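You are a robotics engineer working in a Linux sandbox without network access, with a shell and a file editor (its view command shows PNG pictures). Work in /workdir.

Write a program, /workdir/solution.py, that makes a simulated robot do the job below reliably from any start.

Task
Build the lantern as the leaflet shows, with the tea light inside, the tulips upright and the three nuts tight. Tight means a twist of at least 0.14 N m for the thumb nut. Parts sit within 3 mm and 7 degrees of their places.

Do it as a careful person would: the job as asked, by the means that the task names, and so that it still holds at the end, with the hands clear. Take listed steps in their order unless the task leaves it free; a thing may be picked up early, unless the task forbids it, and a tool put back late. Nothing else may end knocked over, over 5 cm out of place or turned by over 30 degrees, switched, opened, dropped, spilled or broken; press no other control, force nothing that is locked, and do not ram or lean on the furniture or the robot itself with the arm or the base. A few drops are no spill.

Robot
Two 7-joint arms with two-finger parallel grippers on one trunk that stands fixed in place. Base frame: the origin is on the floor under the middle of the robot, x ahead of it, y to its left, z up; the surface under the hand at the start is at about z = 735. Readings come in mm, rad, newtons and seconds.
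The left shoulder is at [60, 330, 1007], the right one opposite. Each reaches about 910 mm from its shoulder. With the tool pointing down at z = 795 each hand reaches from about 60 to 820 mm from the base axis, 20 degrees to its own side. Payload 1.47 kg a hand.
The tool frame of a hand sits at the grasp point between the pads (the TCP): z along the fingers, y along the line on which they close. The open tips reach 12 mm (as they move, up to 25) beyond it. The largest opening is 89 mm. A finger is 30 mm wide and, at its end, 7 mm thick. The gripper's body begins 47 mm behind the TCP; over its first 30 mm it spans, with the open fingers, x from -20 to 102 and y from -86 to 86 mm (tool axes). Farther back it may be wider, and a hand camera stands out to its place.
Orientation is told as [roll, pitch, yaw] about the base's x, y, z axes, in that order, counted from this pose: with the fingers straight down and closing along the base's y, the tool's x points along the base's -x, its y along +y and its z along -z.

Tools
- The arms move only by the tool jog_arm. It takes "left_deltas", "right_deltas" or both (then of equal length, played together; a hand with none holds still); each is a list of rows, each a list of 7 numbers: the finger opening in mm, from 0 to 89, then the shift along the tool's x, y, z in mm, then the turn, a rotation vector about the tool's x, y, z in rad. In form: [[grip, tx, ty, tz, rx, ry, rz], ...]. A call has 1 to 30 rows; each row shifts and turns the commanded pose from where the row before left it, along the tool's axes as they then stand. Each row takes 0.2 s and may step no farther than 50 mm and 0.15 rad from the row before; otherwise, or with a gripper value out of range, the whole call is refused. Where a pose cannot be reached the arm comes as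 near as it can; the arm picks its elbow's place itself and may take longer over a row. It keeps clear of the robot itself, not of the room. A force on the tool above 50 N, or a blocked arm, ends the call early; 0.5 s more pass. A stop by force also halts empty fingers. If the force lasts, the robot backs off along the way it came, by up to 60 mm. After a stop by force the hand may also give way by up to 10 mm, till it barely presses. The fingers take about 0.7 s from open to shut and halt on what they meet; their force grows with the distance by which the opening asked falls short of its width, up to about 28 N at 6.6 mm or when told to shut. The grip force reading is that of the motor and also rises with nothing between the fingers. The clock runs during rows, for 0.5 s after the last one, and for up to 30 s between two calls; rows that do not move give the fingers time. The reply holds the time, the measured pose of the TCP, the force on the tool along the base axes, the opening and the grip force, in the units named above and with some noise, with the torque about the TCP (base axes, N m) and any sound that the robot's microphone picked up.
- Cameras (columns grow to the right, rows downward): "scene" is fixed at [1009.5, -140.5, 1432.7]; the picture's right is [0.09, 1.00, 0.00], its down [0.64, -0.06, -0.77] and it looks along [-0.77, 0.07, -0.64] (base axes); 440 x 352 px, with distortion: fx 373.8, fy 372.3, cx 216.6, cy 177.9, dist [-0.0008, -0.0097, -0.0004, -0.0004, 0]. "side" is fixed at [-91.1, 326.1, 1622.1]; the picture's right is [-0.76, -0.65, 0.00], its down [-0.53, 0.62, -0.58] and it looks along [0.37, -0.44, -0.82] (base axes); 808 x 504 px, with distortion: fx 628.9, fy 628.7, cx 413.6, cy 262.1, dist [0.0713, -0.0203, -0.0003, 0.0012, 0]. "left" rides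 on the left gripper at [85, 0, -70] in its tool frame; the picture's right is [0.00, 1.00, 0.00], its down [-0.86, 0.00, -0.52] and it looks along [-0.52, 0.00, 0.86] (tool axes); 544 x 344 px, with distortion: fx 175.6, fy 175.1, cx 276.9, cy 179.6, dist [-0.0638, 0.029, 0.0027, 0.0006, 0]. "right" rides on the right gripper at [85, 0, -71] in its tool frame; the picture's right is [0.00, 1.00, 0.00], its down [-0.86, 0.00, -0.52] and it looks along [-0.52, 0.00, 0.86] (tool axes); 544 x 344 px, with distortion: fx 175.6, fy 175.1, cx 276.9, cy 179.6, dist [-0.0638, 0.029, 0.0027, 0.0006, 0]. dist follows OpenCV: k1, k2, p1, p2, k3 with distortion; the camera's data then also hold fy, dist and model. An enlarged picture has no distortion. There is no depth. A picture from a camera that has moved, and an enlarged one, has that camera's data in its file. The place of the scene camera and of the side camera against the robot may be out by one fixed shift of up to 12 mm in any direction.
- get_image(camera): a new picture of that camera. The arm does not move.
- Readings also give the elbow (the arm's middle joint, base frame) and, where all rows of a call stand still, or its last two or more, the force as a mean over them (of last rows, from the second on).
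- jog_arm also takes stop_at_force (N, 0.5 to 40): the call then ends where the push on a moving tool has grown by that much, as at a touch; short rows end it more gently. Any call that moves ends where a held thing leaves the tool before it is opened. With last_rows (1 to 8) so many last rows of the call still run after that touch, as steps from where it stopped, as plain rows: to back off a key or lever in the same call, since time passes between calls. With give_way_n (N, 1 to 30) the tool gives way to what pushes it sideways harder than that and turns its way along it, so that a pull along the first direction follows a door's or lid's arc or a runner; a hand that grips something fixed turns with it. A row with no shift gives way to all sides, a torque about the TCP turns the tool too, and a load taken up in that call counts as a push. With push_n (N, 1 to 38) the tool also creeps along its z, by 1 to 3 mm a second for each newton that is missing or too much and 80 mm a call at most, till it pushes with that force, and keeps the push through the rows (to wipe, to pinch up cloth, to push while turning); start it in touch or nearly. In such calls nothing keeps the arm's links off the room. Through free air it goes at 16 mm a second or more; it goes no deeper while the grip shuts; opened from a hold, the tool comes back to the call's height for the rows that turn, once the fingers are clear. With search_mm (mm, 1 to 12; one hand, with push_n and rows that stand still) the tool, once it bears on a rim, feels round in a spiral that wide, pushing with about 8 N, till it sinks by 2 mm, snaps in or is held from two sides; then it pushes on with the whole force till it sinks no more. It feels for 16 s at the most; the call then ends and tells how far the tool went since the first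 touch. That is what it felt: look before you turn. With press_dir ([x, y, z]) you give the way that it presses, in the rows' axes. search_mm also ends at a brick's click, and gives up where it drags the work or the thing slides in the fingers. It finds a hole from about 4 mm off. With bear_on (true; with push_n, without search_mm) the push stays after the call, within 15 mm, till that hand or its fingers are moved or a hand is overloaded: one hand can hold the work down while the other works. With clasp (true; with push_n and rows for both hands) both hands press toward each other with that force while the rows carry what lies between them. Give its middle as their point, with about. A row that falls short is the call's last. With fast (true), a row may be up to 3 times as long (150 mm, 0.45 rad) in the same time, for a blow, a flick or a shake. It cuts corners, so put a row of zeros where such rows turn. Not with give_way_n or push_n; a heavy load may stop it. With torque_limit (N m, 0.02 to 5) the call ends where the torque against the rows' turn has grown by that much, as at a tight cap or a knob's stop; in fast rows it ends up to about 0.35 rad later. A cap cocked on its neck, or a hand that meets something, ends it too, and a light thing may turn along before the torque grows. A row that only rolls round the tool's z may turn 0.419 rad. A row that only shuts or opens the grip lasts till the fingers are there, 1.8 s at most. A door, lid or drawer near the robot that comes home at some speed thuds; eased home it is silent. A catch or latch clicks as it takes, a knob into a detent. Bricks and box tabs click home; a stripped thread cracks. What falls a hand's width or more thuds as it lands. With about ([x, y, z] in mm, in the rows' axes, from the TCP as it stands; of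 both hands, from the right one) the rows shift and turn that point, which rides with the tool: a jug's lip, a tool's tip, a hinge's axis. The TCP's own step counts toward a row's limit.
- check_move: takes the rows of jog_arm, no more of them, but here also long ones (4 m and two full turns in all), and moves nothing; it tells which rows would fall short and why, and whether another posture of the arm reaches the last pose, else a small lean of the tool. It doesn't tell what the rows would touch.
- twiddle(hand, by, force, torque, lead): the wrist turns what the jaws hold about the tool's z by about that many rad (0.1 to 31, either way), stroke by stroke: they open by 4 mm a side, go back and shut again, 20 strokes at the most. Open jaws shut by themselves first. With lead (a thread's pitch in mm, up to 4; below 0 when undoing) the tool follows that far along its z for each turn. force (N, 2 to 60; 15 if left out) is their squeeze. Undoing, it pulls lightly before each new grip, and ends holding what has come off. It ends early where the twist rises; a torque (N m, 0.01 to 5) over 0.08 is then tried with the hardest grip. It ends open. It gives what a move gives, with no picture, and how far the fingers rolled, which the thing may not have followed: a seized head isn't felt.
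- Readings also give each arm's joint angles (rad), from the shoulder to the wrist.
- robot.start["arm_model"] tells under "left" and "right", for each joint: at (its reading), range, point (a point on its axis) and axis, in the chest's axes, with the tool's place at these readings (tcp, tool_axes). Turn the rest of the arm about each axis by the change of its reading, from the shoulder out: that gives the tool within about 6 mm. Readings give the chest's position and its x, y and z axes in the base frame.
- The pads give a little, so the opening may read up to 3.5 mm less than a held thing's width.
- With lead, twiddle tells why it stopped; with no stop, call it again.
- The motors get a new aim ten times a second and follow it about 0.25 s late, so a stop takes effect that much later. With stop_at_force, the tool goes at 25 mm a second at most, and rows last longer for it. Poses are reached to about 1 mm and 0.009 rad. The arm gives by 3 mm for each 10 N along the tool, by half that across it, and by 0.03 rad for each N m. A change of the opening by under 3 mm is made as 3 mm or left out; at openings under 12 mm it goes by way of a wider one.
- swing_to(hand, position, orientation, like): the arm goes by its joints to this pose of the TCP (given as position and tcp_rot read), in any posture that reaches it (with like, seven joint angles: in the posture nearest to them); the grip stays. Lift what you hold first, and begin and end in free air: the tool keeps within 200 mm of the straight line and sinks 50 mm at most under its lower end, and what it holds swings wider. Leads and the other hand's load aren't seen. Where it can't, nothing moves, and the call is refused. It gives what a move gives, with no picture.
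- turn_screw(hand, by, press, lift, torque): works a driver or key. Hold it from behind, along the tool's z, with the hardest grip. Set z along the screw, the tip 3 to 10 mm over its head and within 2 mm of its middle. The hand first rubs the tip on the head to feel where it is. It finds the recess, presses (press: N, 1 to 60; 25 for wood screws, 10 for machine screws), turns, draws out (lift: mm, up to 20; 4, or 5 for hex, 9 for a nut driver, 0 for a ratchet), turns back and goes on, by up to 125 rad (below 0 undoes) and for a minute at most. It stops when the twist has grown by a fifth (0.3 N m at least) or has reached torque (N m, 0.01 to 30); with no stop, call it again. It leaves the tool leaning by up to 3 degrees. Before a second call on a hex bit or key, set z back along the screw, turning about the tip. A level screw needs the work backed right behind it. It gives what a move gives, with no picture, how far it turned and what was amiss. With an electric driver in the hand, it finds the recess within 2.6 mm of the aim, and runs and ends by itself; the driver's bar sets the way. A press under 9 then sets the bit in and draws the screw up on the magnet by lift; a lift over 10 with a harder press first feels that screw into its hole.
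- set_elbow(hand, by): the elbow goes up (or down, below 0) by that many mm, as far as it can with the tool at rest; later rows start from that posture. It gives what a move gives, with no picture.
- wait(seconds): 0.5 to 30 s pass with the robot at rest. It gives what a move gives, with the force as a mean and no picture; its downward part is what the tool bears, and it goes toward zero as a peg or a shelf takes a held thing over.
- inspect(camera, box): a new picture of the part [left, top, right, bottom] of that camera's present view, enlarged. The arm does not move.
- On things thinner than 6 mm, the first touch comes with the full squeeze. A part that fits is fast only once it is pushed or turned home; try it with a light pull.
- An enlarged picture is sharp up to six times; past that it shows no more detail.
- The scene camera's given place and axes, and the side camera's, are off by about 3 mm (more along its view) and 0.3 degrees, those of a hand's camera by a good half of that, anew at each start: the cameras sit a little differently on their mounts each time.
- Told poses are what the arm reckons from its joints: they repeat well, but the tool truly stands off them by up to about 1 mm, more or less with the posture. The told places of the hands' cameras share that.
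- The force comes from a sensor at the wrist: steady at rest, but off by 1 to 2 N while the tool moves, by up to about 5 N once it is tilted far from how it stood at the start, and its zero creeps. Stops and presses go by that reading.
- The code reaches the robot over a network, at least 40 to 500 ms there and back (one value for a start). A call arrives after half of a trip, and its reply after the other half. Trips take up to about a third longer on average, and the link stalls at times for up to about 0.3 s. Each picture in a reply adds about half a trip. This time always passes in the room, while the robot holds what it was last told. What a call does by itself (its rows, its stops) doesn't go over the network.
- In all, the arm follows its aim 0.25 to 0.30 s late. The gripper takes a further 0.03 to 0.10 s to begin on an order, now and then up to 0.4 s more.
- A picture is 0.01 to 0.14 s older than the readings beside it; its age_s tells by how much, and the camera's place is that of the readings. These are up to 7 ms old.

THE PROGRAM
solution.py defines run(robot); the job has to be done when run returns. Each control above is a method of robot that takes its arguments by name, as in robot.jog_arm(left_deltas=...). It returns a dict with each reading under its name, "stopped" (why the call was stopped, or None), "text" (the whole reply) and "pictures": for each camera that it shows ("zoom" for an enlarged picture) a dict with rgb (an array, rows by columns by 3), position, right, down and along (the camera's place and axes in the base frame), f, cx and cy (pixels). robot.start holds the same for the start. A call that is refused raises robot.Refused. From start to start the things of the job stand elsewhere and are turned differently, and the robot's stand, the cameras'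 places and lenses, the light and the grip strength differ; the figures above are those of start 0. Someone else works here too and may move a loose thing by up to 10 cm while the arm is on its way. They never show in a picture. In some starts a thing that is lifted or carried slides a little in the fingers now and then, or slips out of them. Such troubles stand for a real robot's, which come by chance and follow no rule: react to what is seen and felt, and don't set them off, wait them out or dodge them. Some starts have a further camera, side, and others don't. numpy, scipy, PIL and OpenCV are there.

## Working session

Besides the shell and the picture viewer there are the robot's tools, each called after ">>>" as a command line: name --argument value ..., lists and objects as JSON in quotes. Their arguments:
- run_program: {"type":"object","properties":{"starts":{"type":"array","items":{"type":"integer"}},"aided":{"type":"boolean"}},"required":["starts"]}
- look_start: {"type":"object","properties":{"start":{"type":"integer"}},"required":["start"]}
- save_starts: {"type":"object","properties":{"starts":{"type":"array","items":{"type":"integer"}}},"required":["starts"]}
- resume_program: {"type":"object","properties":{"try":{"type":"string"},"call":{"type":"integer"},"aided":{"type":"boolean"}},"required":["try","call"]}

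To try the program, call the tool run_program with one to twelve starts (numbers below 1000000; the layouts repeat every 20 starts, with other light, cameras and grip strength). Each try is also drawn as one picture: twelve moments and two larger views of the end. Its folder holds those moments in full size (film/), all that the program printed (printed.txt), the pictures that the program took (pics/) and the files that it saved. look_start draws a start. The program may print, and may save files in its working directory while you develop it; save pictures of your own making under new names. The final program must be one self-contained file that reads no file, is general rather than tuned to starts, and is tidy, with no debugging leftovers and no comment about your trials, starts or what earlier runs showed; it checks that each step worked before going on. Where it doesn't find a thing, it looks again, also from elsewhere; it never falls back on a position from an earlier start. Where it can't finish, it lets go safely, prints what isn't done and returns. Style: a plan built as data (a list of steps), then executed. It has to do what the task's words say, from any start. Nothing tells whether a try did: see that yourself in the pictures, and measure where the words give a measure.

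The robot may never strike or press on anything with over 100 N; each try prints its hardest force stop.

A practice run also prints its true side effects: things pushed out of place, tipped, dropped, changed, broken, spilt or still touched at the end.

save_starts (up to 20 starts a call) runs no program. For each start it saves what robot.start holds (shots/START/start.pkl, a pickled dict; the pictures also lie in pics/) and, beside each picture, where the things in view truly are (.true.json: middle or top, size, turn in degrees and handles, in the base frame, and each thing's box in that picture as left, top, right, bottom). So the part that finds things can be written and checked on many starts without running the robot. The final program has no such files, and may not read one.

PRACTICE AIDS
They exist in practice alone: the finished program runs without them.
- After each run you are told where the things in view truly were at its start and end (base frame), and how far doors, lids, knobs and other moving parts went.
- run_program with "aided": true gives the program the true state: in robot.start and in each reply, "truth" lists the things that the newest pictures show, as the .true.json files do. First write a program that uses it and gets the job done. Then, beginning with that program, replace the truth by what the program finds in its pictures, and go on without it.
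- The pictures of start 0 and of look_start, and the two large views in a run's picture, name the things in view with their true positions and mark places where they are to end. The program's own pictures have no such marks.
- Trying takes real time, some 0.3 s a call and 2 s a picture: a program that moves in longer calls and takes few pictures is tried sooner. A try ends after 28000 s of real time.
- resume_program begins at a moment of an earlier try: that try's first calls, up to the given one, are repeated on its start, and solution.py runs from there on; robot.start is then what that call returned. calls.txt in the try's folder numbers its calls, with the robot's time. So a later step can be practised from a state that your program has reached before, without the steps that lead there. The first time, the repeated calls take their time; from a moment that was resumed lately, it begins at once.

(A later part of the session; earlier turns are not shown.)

```bash
cd /workdir && cat src/00_head.py src/10_parts.py src/15_kinds.py
```

```text
"""Builds the tulip lantern of the leaflet with a two-armed robot.

Parts are found by colour, measured by fitting their edges in the hand
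cameras' pictures, and set in place by touch.  Lengths are in mm, poses are
4 x 4 matrices in the base frame, and a part's frame sits under its middle.
"""
from collections.abc import Callable
from contextlib import contextmanager, suppress
from copy import copy
from dataclasses import dataclass, replace
from functools import cache, cached_property
from itertools import dropwhile, product

import cv2
import numpy as np
from numpy.lib.stride_tricks import sliding_window_view
from scipy.ndimage import gaussian_filter1d
from scipy.optimize import least_squares
from scipy.spatial import ConvexHull, Delaunay
from scipy.spatial.distance import cdist
from scipy.spatial.transform import Rotation
from scipy.stats.qmc import Halton


class Trouble(Exception):
    """An attempt went wrong; the step may be tried again."""


class OutOfReach(Trouble):
    """The arm cannot go there, and has not moved."""


# ---------------------------------------------------------------- geometry

X, Y, Z = np.eye(3)
STILL = np.eye(4)
FINGERS_DOWN = np.diag([-1.0, 1.0, -1.0, 1.0])


def unit(v):
    return v / np.maximum(np.linalg.norm(v, axis=-1, keepdims=True), 1e-9)


def shift(*v):
    pose = STILL.copy()
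    pose[:3, 3] = np.hstack(v) if len(v) > 1 else v[0]
    return pose


def twist(vector):
    pose = STILL.copy()
    pose[:3, :3] = cv2.Rodrigues(np.asarray(vector, float))[0]
    return pose


def turn(axis, degrees):
    return twist(unit(np.asarray(axis, float)) * np.radians(degrees))


def attitude(pose):
    return shift(-pose[:3, 3]) @ pose


def inverse(pose):
    return np.linalg.inv(pose)


def apply(pose, points):
    return np.asarray(points, float) @ pose[:3, :3].T + pose[:3, 3]


def raised(pose, height):
    return shift(0, 0, height) @ pose


def about(point, rotation):
    return shift(point) @ rotation @ shift(-np.asarray(point, float))


def rotation_vector(pose):
    return Rotation.from_matrix(pose[:3, :3]).as_rotvec()


def distance(a, b):
    return float(np.linalg.norm(np.asarray(a, float) - b))


def angle(a, b):
    return float(np.degrees(np.arccos(np.clip(unit(a) @ unit(b), -1, 1))))


def heading(v):
    return float(np.degrees(np.arctan2(v[1], v[0])))


def direction(degrees):
    return turn(Z, degrees)[:3, 0]


def wrap(degrees, period=360):
    return (degrees + period / 2) % period - period / 2


def align(a, b):
    """The shortest rotation that takes direction a to direction b."""
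    return turn(np.cross(a, b) + 1e-8 * X, angle(a, b))


def pointing(yaw, lean=0.0):
    """Tool attitude with the fingers down; a positive lean lifts the camera."""
    return turn(Z, yaw) @ turn(Y, lean) @ FINGERS_DOWN


# ------------------------------------------------------- the robot's sizes

WIDE_OPEN = 89.0
PAD = 15.0
WRIST = 247.0
ELBOW_TUCK = 25.0
EDGE_CONTRAST = 2.0
FIT_NOISE = 0.03
FIXED = 0.01


def fingertip(opening):
    """How far the finger tips reach beyond the TCP; they swing on 55 mm links."""
    return np.sqrt(55.0 ** 2 - (opening / 2 - 8.5) ** 2) - 30.0


@cache
def gripper_boxes(opening):
    """Boxes (low, high) in the tool's frame: fingers, body and, last, the camera."""
    pad, tip = opening / 2, fingertip(opening)
    finger = [((-PAD, pad, tip - 6), (PAD, pad + 7, tip)),
              ((-16, pad, tip - 22), (16, pad + 10, tip - 6)),
              ((-16, pad, tip - 42), (16, pad + 17, tip - 22)),
              ((-13, pad + 4, -47), (13, pad + 42, tip - 42))]
    boxes = [np.sort(np.array(box, float) * [1, side, 1], 0) for box in finger for side in (1, -1)]
    return boxes + [np.array([(-22.0, -60, -77), (22, 60, -47)]),
                    np.array([(-60.0, -70, -220), (45, 70, -77)]),
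                    np.array([(20.0, -25, -130), (104, 25, -47)])]


@cache
def gripper_points(opening):
    lattice = np.array(list(product(np.linspace(0, 1, 9), (0, 1), np.linspace(0, 1, 4))))
    return np.vstack([low + lattice * (high - low) for low, high in gripper_boxes(opening)])


def clearance(tool, opening, points):
    """The least gap between the points and the gripper on its way in along its z."""
    points = apply(inverse(tool), points)
    gaps = [np.maximum(np.maximum(low - 200 * Z - points, points - high), 0)
            for low, high in gripper_boxes(opening)]
    return float(np.linalg.norm(gaps, axis=2).min(initial=99.0))


# ------------------------------------------------------------ edge models

def polygon(sides, first=0.0):
    return np.array([direction(first + 360 * k / sides)[:2] for k in range(sides)])


def rectangle(length, width):
    return np.array([(1, -1), (1, 1), (-1, 1), (-1, -1)]) * [length / 2, width / 2]


CIRCLE, HEXAGON = polygon(40), polygon(6)


def lathe(profile, section=CIRCLE):
    """Edge samples of a body whose section is scaled along a (scale, z) profile.

    The profile has the body on its left, and its two ends only give the faces
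    next to the first and last rim.  A row holds a point, its piece of edge,
    the normals of the faces that meet there, and 1 if they meet sharply.
    """
    rims = np.array([[(*(scale * corner), z) for corner in section] for scale, z in profile])
    sides = np.pad(np.roll(section, -1, 0) - section, [(0, 0), (0, 1)])
    faces = unit(np.cross(sides, np.diff(rims, axis=0)))
    lines = [(rims[k, j - 1], rims[k, j], faces[k - 1, j - 1], faces[k, j - 1])
             for k in range(1, len(rims) - 1) for j in range(len(section))]
    lines += [(rims[k, j], rims[k + 1, j], faces[k, j - 1], faces[k, j])
              for k in range(1, len(rims) - 2) for j in range(len(section))]
    rows = []
    for a, b, first, second in lines:
        count = int(np.ceil(distance(a, b) / 2.0)) if first @ second < 0.99999 else 0
        rows += [np.r_[a + (b - a) * (k + 0.5) / count, (b - a) / count, first, second,
                       first @ second < 0.9] for k in range(count)]
    return np.array(rows)


def rim(scale, z, section=CIRCLE):
    """The outline of a face that looks up, or of a hole in it."""
    edges = lathe([(scale, z - 1), (scale, z), (0, z)], section)
    edges[:, 6:9] = Z
    return edges


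def block(scale, low, high, section=CIRCLE):
    return lathe([(0, low), (scale, low), (scale, high), (0, high)], section)


def placed(pose, edges):
    vectors = edges[:, 3:12].reshape(-1, 3, 3) @ pose[:3, :3].T
    return np.hstack([apply(pose, edges[:, :3]), vectors.reshape(-1, 9), edges[:, 12:]])


def around(edges, radius, angles=range(0, 360, 60)):
    return np.vstack([placed(turn(Z, a) @ shift(radius, 0, 0), edges) for a in angles])


def both_ends(edges, height):
    return np.vstack([edges, placed(about([0, 0, height / 2], turn(X, 180)), edges)])


# --------------------------------------------------------------- the parts

@dataclass(frozen=True, eq=False)
class Hold:
    """A place to pinch a part: the pads close on the frame's origin, along its y."""

    frame: np.ndarray
    width: float
    overlap: float           # how far the finger tips reach past the origin
    leans: tuple = (0,)      # how the fingers may lean, in degrees, while they fit the part
    short: tuple = (0,)      # how far above its seat the part may be left to slide home

    @property
    def release(self):
        return min(self.width + RELEASE_ROOM, WIDE_OPEN)

    @cache
    def tool(self, lean=0):
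        """The tool's pose in the part's frame."""
        return self.frame @ pointing(0, lean) @ shift(0, 0, self.overlap - fingertip(self.width))


@dataclass(frozen=True, eq=False)
class Kind:
    """A sort of part: how it looks, how it may lie and where the fingers take it."""

    name: str
    colour: str
    edges: np.ndarray
    attitudes: list
    holds: list
    period: float = 0        # the turn that leaves it looking the same; 0 if it is round
    steady: float = 0        # the tilt from which it falls back on its foot
    reversible: bool = False
    sheet: bool = False
    holder: np.ndarray = None

    @cached_property
    def height(self):
        return float(self.edges[:, 2].max())

    @cached_property
    def middle(self):
        return Z * self.height / 2

    @cached_property
    def radius(self):
        return float(np.linalg.norm(self.edges[:, :2], axis=1).max())

    @cached_property
    def size(self):
        return float(np.linalg.norm(self.edges[:, :3] - self.middle, axis=1).max())

    @cached_property
    def spins(self):
        return turned(360, self.period or 15)

    @cached_property
    def flip(self):
        return about(self.middle, turn(Y, 180))

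    @cached_property
    def bite(self):
        """How far it can slide in the usual hold before it is lost."""
        return self.height - self.holds[0].frame[2, 3] + self.holds[0].overlap

    @cached_property
    def points(self):
        return self.edges[::1 + len(self.edges) // 150, :3]

    @cached_property
    def shell(self):
        """Points round what shows its colour; the tea light's side is a mirror."""
        return self.edges[:, :3] if self.colour != "white" else block(19, 18, 19)[:, :3]

    @cached_property
    def body(self):
        """Points spread evenly inside the shell."""
        points = self.shell.min(0) + Halton(3, scramble=False).random(600) * np.ptp(self.shell, 0)
        return points[Delaunay(self.shell).find_simplex(points) >= 0][:80]

    @cached_property
    def marks(self):
        """The edges that tell how far it has slid; a sheet is seen edge on, so its corners do."""
        if not self.sheet:
            return self.edges
        corners = self.edges[abs(self.edges[:, 4]) > 1]
        spread = [placed(shift(0, y, 0), corners) for y in np.linspace(-0.4, 0.4, 9)]
        return np.vstack([self.edges[::12], *spread])


@dataclass(eq=False)
class Part:
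    kind: Kind
    pose: np.ndarray
    merit: float = 1.0

    @property
    def middle(self):
        return apply(self.pose, self.kind.middle)

    @property
    def points(self):
        return apply(self.pose, self.kind.points)

    @property
    def upright(self):
        return angle(self.pose[:3, 2], Z) < 5

    @property
    def holder(self):
        """Points on the pin or the stand that keeps it upright."""
        held = self.upright and self.kind.holder is not None
        return apply(self.pose, self.kind.holder[::3, :3]) if held else np.zeros((0, 3))

    def contains(self, point):
        """Whether a point lies in it or within 5 mm of it; the ring holds nothing."""
        faces = ConvexHull(self.points).equations
        return self.kind is not RING and bool(np.all(faces[:, :3] @ point + faces[:, 3] < 5))

    @property
    def likes(self):
        """All the poses that leave it looking as it lies."""
        ends = UPRIGHT + [self.kind.flip] * self.kind.reversible
        return [self.pose @ end @ spin for end in ends for spin in self.kind.spins]


def turned(period, step):
    return [turn(Z, yaw) for yaw in range(0, period, step)]


def tilted(tilts, period=360, step=18):
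    return [yaw @ turn(X, tilt) for tilt in tilts for yaw in turned(period, step)]


def rod_tip(flat, chamfer):
    return lathe([(2.5, -9), (2.5, -8), (2.5, -chamfer), (flat, 0), (0, 0)], polygon(24))


def rod_top(index):
    """In the lantern's frame, the even rods are the long, threaded ones."""
    return ROD_CIRCLE * direction(60 * index) + Z * (SHORT_ROD if index % 2 else LONG_ROD)


ROD_CIRCLE, SHORT_ROD, LONG_ROD = 62.0, 105.8, 120.0
PLATE, LEDGE, PEDESTAL, POST_TOP, RING_TOP = 16.0, 19.5, 52.0, 100.0, 108.0
TIPS = [rod_tip(1.5, 1.5), rod_tip(1.0, 1.8)]
NUT_TOP = np.vstack([rim(10.1, 0), rim(2.7, 0)])
BASE = np.vstack([block(78.4, 3, PLATE, HEXAGON), block(27.6, 48, 54),
                  around(block(2.5, PLATE, LONG_ROD, polygon(16)), ROD_CIRCLE, (0, 120, 240)),
                  around(block(2.5, PLATE, SHORT_ROD, polygon(16)), ROD_CIRCLE, (60, 180, 300))])
BASE_AND_JIG = np.vstack([BASE[::5], rim(90, 8, HEXAGON)[::3]])[:, :3]

UPRIGHT, LYING = [STILL], tilted([90], 180, 10)
POST_END = np.vstack([around(rim(2.95, 84, polygon(3, 180)), 7.97),
                      rim(5.22, 84, polygon(12)), rim(3.02, 84, polygon(12))])
POST_SIDES = lathe([(9.78, -1), (9.78, 0), (9.78, 84), (9.78, 85)], polygon(12, 15))

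POST_EDGES = np.vstack([POST_SIDES[abs(POST_SIDES[:, 5]) < 0.1], POST_SIDES[::8],
                        both_ends(POST_END, 84)])

POST = Kind(
    "post", "brass", POST_EDGES, turned(60, 10) + LYING,
    [Hold(shift(0, 0, z) @ turn(Z, yaw), 18.9, 14, (0, 15) if z > 50 else ())
     for z, yaw in [(60, 30), (72, 30), (66, 0), (42, 30), (42, 0)]],
    period=60, steady=3, reversible=True, holder=block(2.6, 0, 15, polygon(4)))
BLUE_PANEL = Kind(
    "blue panel", "blue", block(1, 0, 79, rectangle(51, 2)), turned(180, 10) + LYING,
    [Hold(shift(0, 0, 55), 2, 12, (0, 15)),
     Hold(shift(0, 0, 64), 2, 8, (15, 30, 45, 60), (20, 30, 40)),
     Hold(shift(0, 0, 62) @ turn(Z, 90), 51, 4, (30, 45, 60), (32, 40, 48, 56)),
     *[Hold(shift(0, 0, z) @ turn(Z, 90), 51, 4, ()) for z in (8, 24, 40, 72)],
     *[Hold(shift(x, 0, 39.5) @ turn(X, 90) @ face, 79, 4, ())
       for x in (0, 18) for face in turned(360, 180)],
     *[Hold(shift(x, 0, z), 2, 5, ()) for x in (-18, 0, 18) for z in (7, 40, 72)]],
    period=180, steady=60, sheet=True, holder=block(1, 0, 13.5, rectangle(62, 13)))
YELLOW_PANEL = replace(BLUE_PANEL, name="yellow panel", colour="brass")
CUP = Kind(
    "cup", "brass",
    lathe([(0, 0), (21.8, 0), (22.9, 1.1), (22.9, 12), (21.1, 12), (20.1, 10.5), (20.1, 0)]),
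    UPRIGHT + tilted([12, 22, 32]) + [turn(X, 180)], [Hold(shift(0, 0, 8), 45.8, 4)], steady=45)
TEA_LIGHT = Kind(
    "tea light", "white", np.vstack([rim(19.1, 19.2, polygon(120)), block(19.1, 0, 19.2)[::7]]),
    UPRIGHT + tilted([25]), [Hold(shift(0, 0, 14), 38, 2.5)], steady=45)
RING = Kind(
    "ring", "dark",
    np.vstack([lathe([(43.8, 0), (76.1, 0), (76.1, 8), (43.8, 8), (43.8, 0), (76.1, 0)], HEXAGON),
               both_ends(around(rim(3.05, 8), ROD_CIRCLE), 8)]),
    turned(60, 3), [Hold(shift(0, 52, 5) @ face, 28, 3.5) for face in turned(360, 180)],
    period=60, steady=45, reversible=True)
NUT = Kind(
    "nut", "brass", np.vstack([block(10.1, 0, 12), both_ends(rim(2.7, 12), 12)]),
    UPRIGHT + tilted([30, 60], 360, 30) + LYING,
    [Hold(shift(0, 0, 6), 20, 3, (0, 15, 30)),
     *[Hold(shift(0, 0, 6) @ turn(X, quarter), 12, 3, ()) for quarter in (90, -90)]],
    steady=35)
ROOF = Kind(
    "roof", "blue", np.vstack([rim(47.1, 8.5), rim(15.1, 48.2), block(36, 0, 6)[:120:20]]),
    UPRIGHT + tilted([8, 16]), [Hold(shift(0, 0, 47), 30, 10, (0, 15))], steady=30)

KINDS = {CUP: 1, TEA_LIGHT: 1, POST: 6, BLUE_PANEL: 3, YELLOW_PANEL: 3, RING: 1, NUT: 3, ROOF: 1}

TABLE, BOARD_THICKNESS, TABLE_MARGIN = 735.0, 12.0, 150.0
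BOARD_GREEN = np.array([72.0, 92.0, 76.0])
CRUISE, CARRY = 55.0, 30.0
```

```bash
cd /workdir && cat src/20_vision.py
```

```text
# ------------------------------------------------------------------ vision

def sample(image, uv):
    uv = np.asarray(uv, np.float32)
    return cv2.remap(image, uv[..., 0], uv[..., 1], cv2.INTER_LINEAR,
                     borderMode=cv2.BORDER_REPLICATE)


def hull(points):
    return cv2.convexHull(np.float32(points).reshape(-1, 2))[:, 0]


def patches(mask):
    """The outlines of a mask's patches, leaving out holes and specks."""
    contours, _ = cv2.findContours(np.uint8(mask), cv2.RETR_LIST, cv2.CHAIN_APPROX_SIMPLE)
    return [contour for contour in contours if cv2.contourArea(contour, oriented=True) < -25]


def likeness(a, b):
    """The share that the convex hulls of two sets of pixels have in common."""
    a, b = hull(a), hull(b)
    common = max(cv2.intersectConvexConvex(a, b)[0], 0.0)
    return common / max(cv2.contourArea(a) + cv2.contourArea(b) - common, 1.0)


class View:
    """One picture with its camera; hand cameras also know the fingers in it."""

    def __init__(self, picture, tool=None, opening=None, mount=STILL):
        self.rgb = np.asarray(picture["rgb"], np.float32)
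        self.focal = np.array([picture["f"], picture.get("fy", picture["f"])])
        self.middle = np.array([picture["cx"], picture["cy"]]) - 0.5
        self.lens = np.asarray(picture.get("dist", np.zeros(5)), float)
        axes = np.column_stack([picture[k] for k in ("right", "down", "along")])
        self.told = shift(picture["position"]) @ twist(rotation_vector(axes))
        self.pose = self.told @ mount
        self.tool, self.opening = tool, opening
        self.evidence = {}

    @property
    def eye(self):
        return self.pose[:3, 3]

    def project(self, points):
        p = (np.asarray(points, float) - self.eye) @ self.pose[:3, :3]
        x, y = np.moveaxis(p[..., :2] / np.maximum(p[..., 2:], 1.0), -1, 0)
        k1, k2, p1, p2, k3 = self.lens
        r2 = np.minimum(x * x + y * y, 9.0)
        radial = 1 + r2 * (k1 + r2 * (k2 + r2 * k3))
        bent = np.stack([x * radial + 2 * p1 * x * y + p2 * (r2 + 2 * x * x),
                         y * radial + 2 * p2 * x * y + p1 * (r2 + 2 * y * y)], -1)
        return bent * self.focal + self.middle

    def on_level(self, pixel, z):
        """Where the ray through a pixel meets the height z."""
        seen = ((np.asarray(pixel, float) - self.middle) / self.focal).reshape(1, 1, 2)
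        ray = self.pose[:3, :3] @ np.append(cv2.undistortPoints(seen, np.eye(3), self.lens), 1)
        return self.eye + ray * (z - self.eye[2]) / ray[2]

    def pixels_per_mm(self, point):
        return self.focal[0] / max((point - self.eye) @ self.pose[:3, 2], 1.0)

    def shows(self, points):
        """Which points lie in the picture and not behind the gripper."""
        uv = self.project(points)
        shown = np.all((uv > 3) & (uv < np.array(self.rgb.shape[1::-1]) - 4), -1)
        if self.tool is not None:
            eye = apply(inverse(self.tool), self.eye)
            rays = apply(inverse(self.tool), points) - eye + 1e-9
            for low, high in gripper_boxes(self.opening)[:-1]:
                a, b = (low - eye) / rays, (high - eye) / rays
                enter, leave = np.minimum(a, b).max(-1), np.maximum(a, b).min(-1)
                shown &= (enter > leave) | (enter > 1) | (leave < 0)
        return shown

    @cached_property
    def masks(self):
        """Where the picture has each colour; the board's green tells the light."""
        def shades(rgb):
            return cv2.split(cv2.cvtColor(np.float32(rgb / 255), cv2.COLOR_RGB2HSV))

        smooth = cv2.GaussianBlur(self.rgb, (0, 0), 0.8)
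        hue, depth, light = shades(smooth)
        green = (abs(hue - 135) < 50) & (abs(depth - 0.26) < 0.14) & (light > 0.1)
        if green.mean() > 0.05:
            hue, depth, light = shades(smooth * BOARD_GREEN / np.median(smooth[green], 0))
        even = cv2.morphologyEx(light, cv2.MORPH_GRADIENT, np.ones((3, 3))) < 0.08
        spot = np.ones([int(26 * self.focal[0] / (self.eye[2] - TABLE))] * 2)
        masks = {
            "glint": (depth < 0.3) & (cv2.morphologyEx(light, cv2.MORPH_TOPHAT, spot) > 0.06)
            & (light > 0.7),
            "green": (abs(hue - 135) < 35) & (depth > 0.12) & (light > 0.15),
            "brass": (abs(hue - 66) < 29) & (depth > 0.3) | (abs(hue - 30) < 15) & (depth > 0.6),
            "blue": (abs(hue - 222) < 28) & (depth > 0.3) & (light > 0.12),
            "white": cv2.dilate(np.uint8((depth < 0.2) & (light > 0.55) & even), np.ones((2, 2))),
            "dark": ((abs(hue - 135) > 50) | (depth < 0.08)) & (depth < 0.35) & (light < 0.45)}
        for colour, mask in masks.items():
            masks[colour] = cv2.medianBlur(np.uint8(mask), 3 if colour == "white" else 5)
        for outline in patches(masks["blue"]):
            cv2.fillConvexPoly(masks["blue"], cv2.convexHull(outline), 1)
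        masks["blue"] &= ~masks["green"]
        for colour in ("brass", "blue", "dark"):
            cv2.drawContours(masks[colour], patches(masks[colour]), -1, 1, cv2.FILLED)
        return masks

    def gather_evidence(self):
        """Per colour and pixel: up to 1 for a new part's being there, down to -1 against it."""
        masks = self.masks
        signs = {"brass": np.maximum(masks["brass"], masks["glint"] / 2), "blue": masks["blue"],
                 "white": masks["white"], "dark": masks["dark"]}
        for colour, sign in signs.items():
            evidence = np.where(sign > 0, sign, -0.4 - 0.6 * masks["green"])
            self.evidence[colour] = np.pad(np.float32(evidence)[1:-1, 1:-1], 1)

    def silhouette(self, points, margin=0):
        outline = np.int32(np.rint(hull(np.clip(self.project(points), -5000, 5000))))
        mask = cv2.fillConvexPoly(np.zeros(self.rgb.shape[:2], np.uint8), outline, 1)
        return cv2.polylines(mask, [outline], True, 1, 1 + 2 * margin) > 0

    def explain(self, colour, points):
        """Strikes out the pixels that a known thing accounts for."""
        inside = self.silhouette(points, 2)
        for shade, evidence in self.evidence.items():
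            evidence[inside & ((evidence < 1) | (shade == colour))] = -0.12

    def weigh(self, colour, points):
        """Pixels for and against a thing, all of its pixels, and the colour's share round it."""
        evidence = self.evidence[colour]
        inside = evidence[self.silhouette(points)]
        fringe = evidence[self.silhouette(points, 5) & ~self.silhouette(points, 2)]
        spill = fringe.clip(0).sum() / max(len(fringe), 1)
        return np.sum(inside > 0), -inside[inside < 0].sum(), len(inside), spill

    def outline(self, edges, pose, count):
        """Evenly spread points on the visible edges, their pixels and normals."""
        rays = apply(inverse(pose), self.eye) - edges[:, 0:3]
        first, second = ((edges[:, k:k + 3] * rays).sum(1) > 0 for k in (6, 9))
        edges = edges[np.where(edges[:, 12] > 0, first | second, first ^ second)]
        edges = edges[self.shows(apply(pose, edges[:, 0:3]))]
        points = apply(pose, edges[:, 0:3])
        uv = self.project(points)
        along = self.project(points + edges[:, 3:6] @ pose[:3, :3].T) - uv
        if len(points) > count:
            run = np.cumsum(np.linalg.norm(along, axis=1))
            pick = np.searchsorted(run, (np.arange(count) + 0.5) * run[-1] / count)
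            points, uv, along = points[pick], uv[pick], along[pick]
        return points, uv, unit(along[:, ::-1] * [1, -1])

    def edge_offsets(self, uv, normals, reach):
        """How far along each normal the picture has an edge, and how clearly."""
        span = int(reach) + 4
        steps = np.arange(-span, span + 1)
        lines = uv[:, None] + steps[:, None] * normals[:, None]
        along = (normals[:, ::-1] * [1, -1])[:, None]
        strips = np.array([sample(self.rgb, lines + k * along) for k in (-2, -1, 0, 1, 2)])
        across = np.linalg.norm(gaussian_filter1d(strips.mean(0), 1.0, 1, order=1), axis=2)
        slant = np.linalg.norm(gaussian_filter1d(strips[3:].mean(0) - strips[:2].mean(0), 1.0, 1),
                               axis=2) / 3
        left, mid, right = across[:, :-2], across[:, 1:-1], across[:, 2:]
        steps = steps[1:-1]
        peak = (mid >= left) & (mid > right) & (np.abs(steps) <= reach)
        strength = np.maximum(mid - slant[:, 1:-1], 0) * peak
        best = np.argmax(np.sqrt(strength) * np.exp(-(steps / reach) ** 2), 1)
        a, b, c, strength = (v[np.arange(len(uv)), best] for v in (left, mid, right, strength))
        fine = np.clip(0.5 * (a - c) / np.minimum(a - 2 * b + c, -1e-6), -0.5, 0.5)
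        return steps[best] + fine, strength ** 2 / (strength ** 2 + EDGE_CONTRAST ** 2)

    def edge_field(self, scale):
        """Edge directions (doubled angles) of the picture shrunk by a scale."""
        small = cv2.resize(self.rgb, None, fx=scale, fy=scale, interpolation=cv2.INTER_AREA)
        small = cv2.GaussianBlur(small, (0, 0), 0.7)
        gx, gy = (cv2.Scharr(small, cv2.CV_32F, k, 1 - k) / 32 for k in (1, 0))
        xx, yy, xy = (gx * gx).sum(2), (gy * gy).sum(2), (gx * gy).sum(2)
        energy = 0.5 * (xx + yy + cv2.dilate(xx + yy, np.ones((3, 3))))
        return np.stack([xx - yy, 2 * xy]) / (energy + (1.5 * EDGE_CONTRAST) ** 2)


def best(fits, count=None):
    """The best of some (score, pose) pairs, or a list of the best few."""
    ranked = sorted(fits, key=lambda fit: -fit[0])
    return ranked[:count] if count else ranked[0]


def sweep(view, edges, poses, middle, reach, grain):
    """Slides each pose over the picture to where it fits best; gives (score, pose) pairs."""
    centres = [apply(pose, middle) for pose in poses]
    density = view.pixels_per_mm(np.mean(centres, 0))
    scale = min(1.0, 1 / (density * grain))
    span = max(1, int(reach * density * scale))
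    padded = np.pad(view.edge_field(scale), [(0, 0), (span, span + 2), (span, span + 2)])
    windows = sliding_window_view(padded, (2 * span + 1, 2 * span + 1), (1, 2))
    found = []
    for pose, centre in zip(poses, centres):
        _, uv, n = view.outline(edges, pose, 160)
        u, v = np.rint((uv + 0.5) * scale - 0.5).astype(int).T
        doubled = np.float32([n[:, 0] ** 2 - n[:, 1] ** 2, 2 * n[:, 0] * n[:, 1]])
        scores = np.tensordot(doubled, windows[:, v, u], 2) / max(len(uv), 20)
        row, column = np.unravel_index(scores.argmax(), scores.shape)
        pixel = view.project(centre) + np.array([column - span, row - span]) / scale
        found.append((float(scores.max()), shift(view.on_level(pixel, centre[2]) - centre) @ pose))
    return found


def crossing(views, sightings):
    """The point nearest to the rays from the cameras through the sightings."""
    rays = [unit(point - view.eye) for view, point in zip(views, sightings)]
    across = [1.001 * np.eye(3) - np.outer(ray, ray) for ray in rays]
    return np.linalg.solve(sum(across), sum(a @ point for a, point in zip(across, sightings)))


def edge_equations(view, edges, pose, reach):
    """Per edge point: place, direction and size of its misfit (mm), and weight."""
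    points, uv, normals = view.outline(edges, pose, 400)
    if len(points) < 10:
        return np.zeros((0, 3)), np.zeros((0, 3)), np.zeros(0), np.zeros(0)
    slope = np.stack([((view.project(points + 0.1 * axis) - uv) * normals).sum(1) / 0.1
                      for axis in (X, Y, Z)], 1)
    density = np.linalg.norm(slope, axis=1)
    reach = max(2.0, reach * np.median(density))
    offsets, clarity = view.edge_offsets(uv, normals, reach)
    weights = clarity / (1 + (2.5 * offsets / reach) ** 2) ** 2
    return points, unit(slope), offsets / density, weights / len(points)


def refine(views, edges, pose, middle, freedom, axes=STILL, reach=2.0):
    """Fits a pose to the edges in the views; gives (share of edges met, pose).

    freedom tells how far the pose may well be off, along (mm) and about
    (degrees) the given axes.
    """
    sigma = np.r_[freedom[:3], np.radians(freedom[3:])]
    frame, moved, score = axes[:3, :3], np.zeros(6), 0.0
    for window in np.geomspace(reach, 0.5, 8).tolist() + [0.5] * 3:
        centre = apply(pose, middle)
        normal, pull, score = np.diag(sigma ** -2), -moved / sigma ** 2, 0.0
        for view in views:
            points, ways, misfit, weights = edge_equations(view, edges, pose, window)
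            rows = np.hstack([ways @ frame, np.cross(points - centre, ways) @ frame])
            weighted = rows.T * weights / FIT_NOISE ** 2
            normal, pull = normal + weighted @ rows, pull + weighted @ misfit
            score += weights.sum() / len(views)
        step = np.linalg.solve(normal, pull)
        moved += step
        pose = shift(frame @ step[:3]) @ about(centre, twist(frame @ step[3:])) @ pose
    return score, pose


def match(views, kind, guesses, reach, grain):
    slid = [sweep(view, kind.edges, guesses, kind.middle, reach, grain) for view in views]
    fits = []
    for pairs in sorted(zip(*slid), key=lambda pairs: -sum(score for score, _ in pairs))[:5]:
        middles = [apply(pose, kind.middle) for _, pose in pairs]
        pose = shift(crossing(views, middles) - middles[0]) @ pairs[0][1]
        freedom = [5, 5, 5, 10, 10, 10 if kind.period else FIXED]
        fits.append(refine(views, kind.edges, pose, kind.middle, freedom, pose, 2 * grain))
    return best(fits)


def locate(views, kind, guesses, reach):
    """Finds a part near one of the guessed poses in views from two sides: (score, pose)."""
    fit = match(views, kind, guesses, reach, 0.4 + kind.size / 80)
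    tips = np.arange(-2, 3) / kind.size
    rolls = np.arange(-1, 2) / kind.radius if kind.period else [0]
    for step in (4.5, 2.5, 1.2):
        nudged = [fit[1] @ about(kind.middle, twist(step * np.array(nudge)))
                  for nudge in product(tips, tips, rolls)]
        fit = best([fit, match(views, kind, nudged, 2 + step, 0.2 + step / 8)])
    return fit


def locate_held(view, kind, pose, hold):
    """Finds a held part that may have slid down or sagged between the pads: (score, pose)."""
    pivot = (pose @ hold.frame)[:3, 3]
    x, y, _ = (apply(pose, kind.middle) - pivot) @ view.tool[:3, :3]
    sag = 30 if abs(x) > 6 else 8 if abs(y) > 6 else 0
    axis = 0 if abs(y) > 6 else 1
    edges = kind.marks if hold is kind.holds[0] else kind.edges
    slides = np.arange(-4, kind.height - hold.frame[2, 3] + hold.overlap, 0.7)
    guesses = [raised(about(pivot, turn(view.tool[:3, axis], tip)) @ pose, -slide)
               for slide, tip in product(slides, np.arange(-sag, sag + 0.1, 1.0))]
    freedom = [0.5, 0.5, 2, 0.3, 0.3, 2 if kind.period else FIXED]
    freedom[3 + axis] += sag / 10
    return best(refine([view], edges, guess, kind.middle, freedom, view.tool, 0.8)
                for _, guess in best(sweep(view, edges, guesses, kind.middle, 1.2, 0.4), 4))


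def cover(views, kind, seeds):
    """The pose in which a part covers most of its colour, found by trial and error."""
    chance, count = np.random.default_rng(0), 1500
    spots, turns = chance.choice(seeds, count), Rotation.random(count, chance)
    for step in np.geomspace(0.4, 0.02, 16):
        spots = spots + chance.normal(0, 0.6 * step * kind.size, (count, 3))
        turns = Rotation.from_rotvec(chance.normal(0, step, (count, 3))) * turns
        points = (kind.body - kind.middle) @ turns.inv().as_matrix() + spots[:, None]
        scores = np.minimum(points[..., 2].min(1) - TABLE, 0) * 10
        for view in views:
            uv = view.project(points)
            spread = (uv - uv.mean(1, keepdims=True)) / view.pixels_per_mm(seeds[0])
            area = np.sqrt(abs(np.linalg.det(spread.swapaxes(1, 2) @ spread))) / uv.shape[1]
            scores += area * sample(view.evidence[kind.colour], uv).mean(1)
        fittest = np.repeat(np.argsort(-scores)[:count // 6], 6)
        spots, turns = spots[fittest], turns[fittest]
    return shift(spots[0]) @ twist(turns[0].as_rotvec()) @ shift(-kind.middle)


def colour_share(views, kind, pose):
    """How much of a part's outline is filled with its colour, and how much of its fringe."""
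    counts = [view.weigh(kind.colour, apply(pose, kind.shell)) for view in views]
    pro, con, _, spill = np.mean(counts, 0)
    return pro / (pro + con + 10), spill


def lies_there(view, part):
    """Whether a part still shows where it was measured."""
    kind = part.kind
    view.gather_evidence()
    score, pose = refine([view], kind.edges, part.pose, kind.middle, [2, 2, 0.5, 1, 1, 1])
    share, _ = colour_share([view], kind, pose)
    log('last look', score, share, apply(pose, kind.middle) - part.middle, keep=(kind.name, part.pose))
    return score * share ** 2 > 0.11 and distance(apply(pose, kind.middle), part.middle) < 3.5


def tulip_up(views, kind, pose):
    """A panel's pose, turned so that the green leaves are at its foot."""
    def green(pose):
        leaves = apply(pose, list(product((-11, -9, -7, 7, 9, 11), [0], range(18, 29, 2))))
        rgb = np.vstack([sample(view.rgb, view.project(leaves[None]))[0] for view in views]) + 5
        return np.mean(rgb[:, 1] / rgb.sum(1))

    return max(pose, pose @ kind.flip, key=green)


def countersink_down(views, pose):
    """A nut's pose, turned so that the countersink, where the thread starts, is at its foot."""
    def countersunk(pose):
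        signs = []
        for view in views:
            circles = [apply(pose, rim(radius, 0)[:, :3]) for radius in (3.25, 4.5)]
            inner, outer = sample(view.rgb, view.project(circles)) + 5
            contrast = np.median(np.linalg.norm(inner - outer, axis=1)) / outer.mean()
            facing = unit(pose[:3, 3] - view.eye) @ pose[:3, 2]
            signs.append(max(facing, 0) * (contrast - 0.3))
        return sum(signs)

    return max(pose, pose @ NUT.flip, key=countersunk)


def fit_shift(centre, points, views, sightings):
    """The small shift and turn that bring the points to where they show, or None."""
    eyes = np.array([view.eye for view in views])
    rays = unit(sightings - eyes)

    def change(x):
        return shift(x[:3]) @ about(centre, turn(Z, x[3]))

    def errors(x):
        misses = np.cross(rays, apply(change(x), points) - eyes)
        return np.r_[misses.ravel() / 0.2, x / [2, 2, 1, 1.2]]

    fit = least_squares(errors, np.zeros(4))
    log('register', len(points), fit.x, abs(fit.fun[:-4]).max() * 0.2)
    return change(fit.x) if abs(fit.fun).max() < 3.5 else None


def fit_mount(views, sightings):
    """The camera's error on its mount, and the true place of a point seen in all views."""
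    rays = [unit(apply(inverse(view.pose), point)) for view, point in zip(views, sightings)]

    def errors(x):
        mount = shift(x[3:6]) @ twist(x[6:] / 1000)
        misses = [np.cross(ray, apply(inverse(view.told @ mount), x[:3]))
                  for view, ray in zip(views, rays)]
        return np.r_[np.ravel(misses) / 0.15, x[3:6] / 1.5, x[6:] / 3.0]

    x = least_squares(errors, np.r_[sightings[0], np.zeros(6)], loss="soft_l1", f_scale=2.0).x
    return shift(x[3:6]) @ twist(x[6:] / 1000), x[:3]
```

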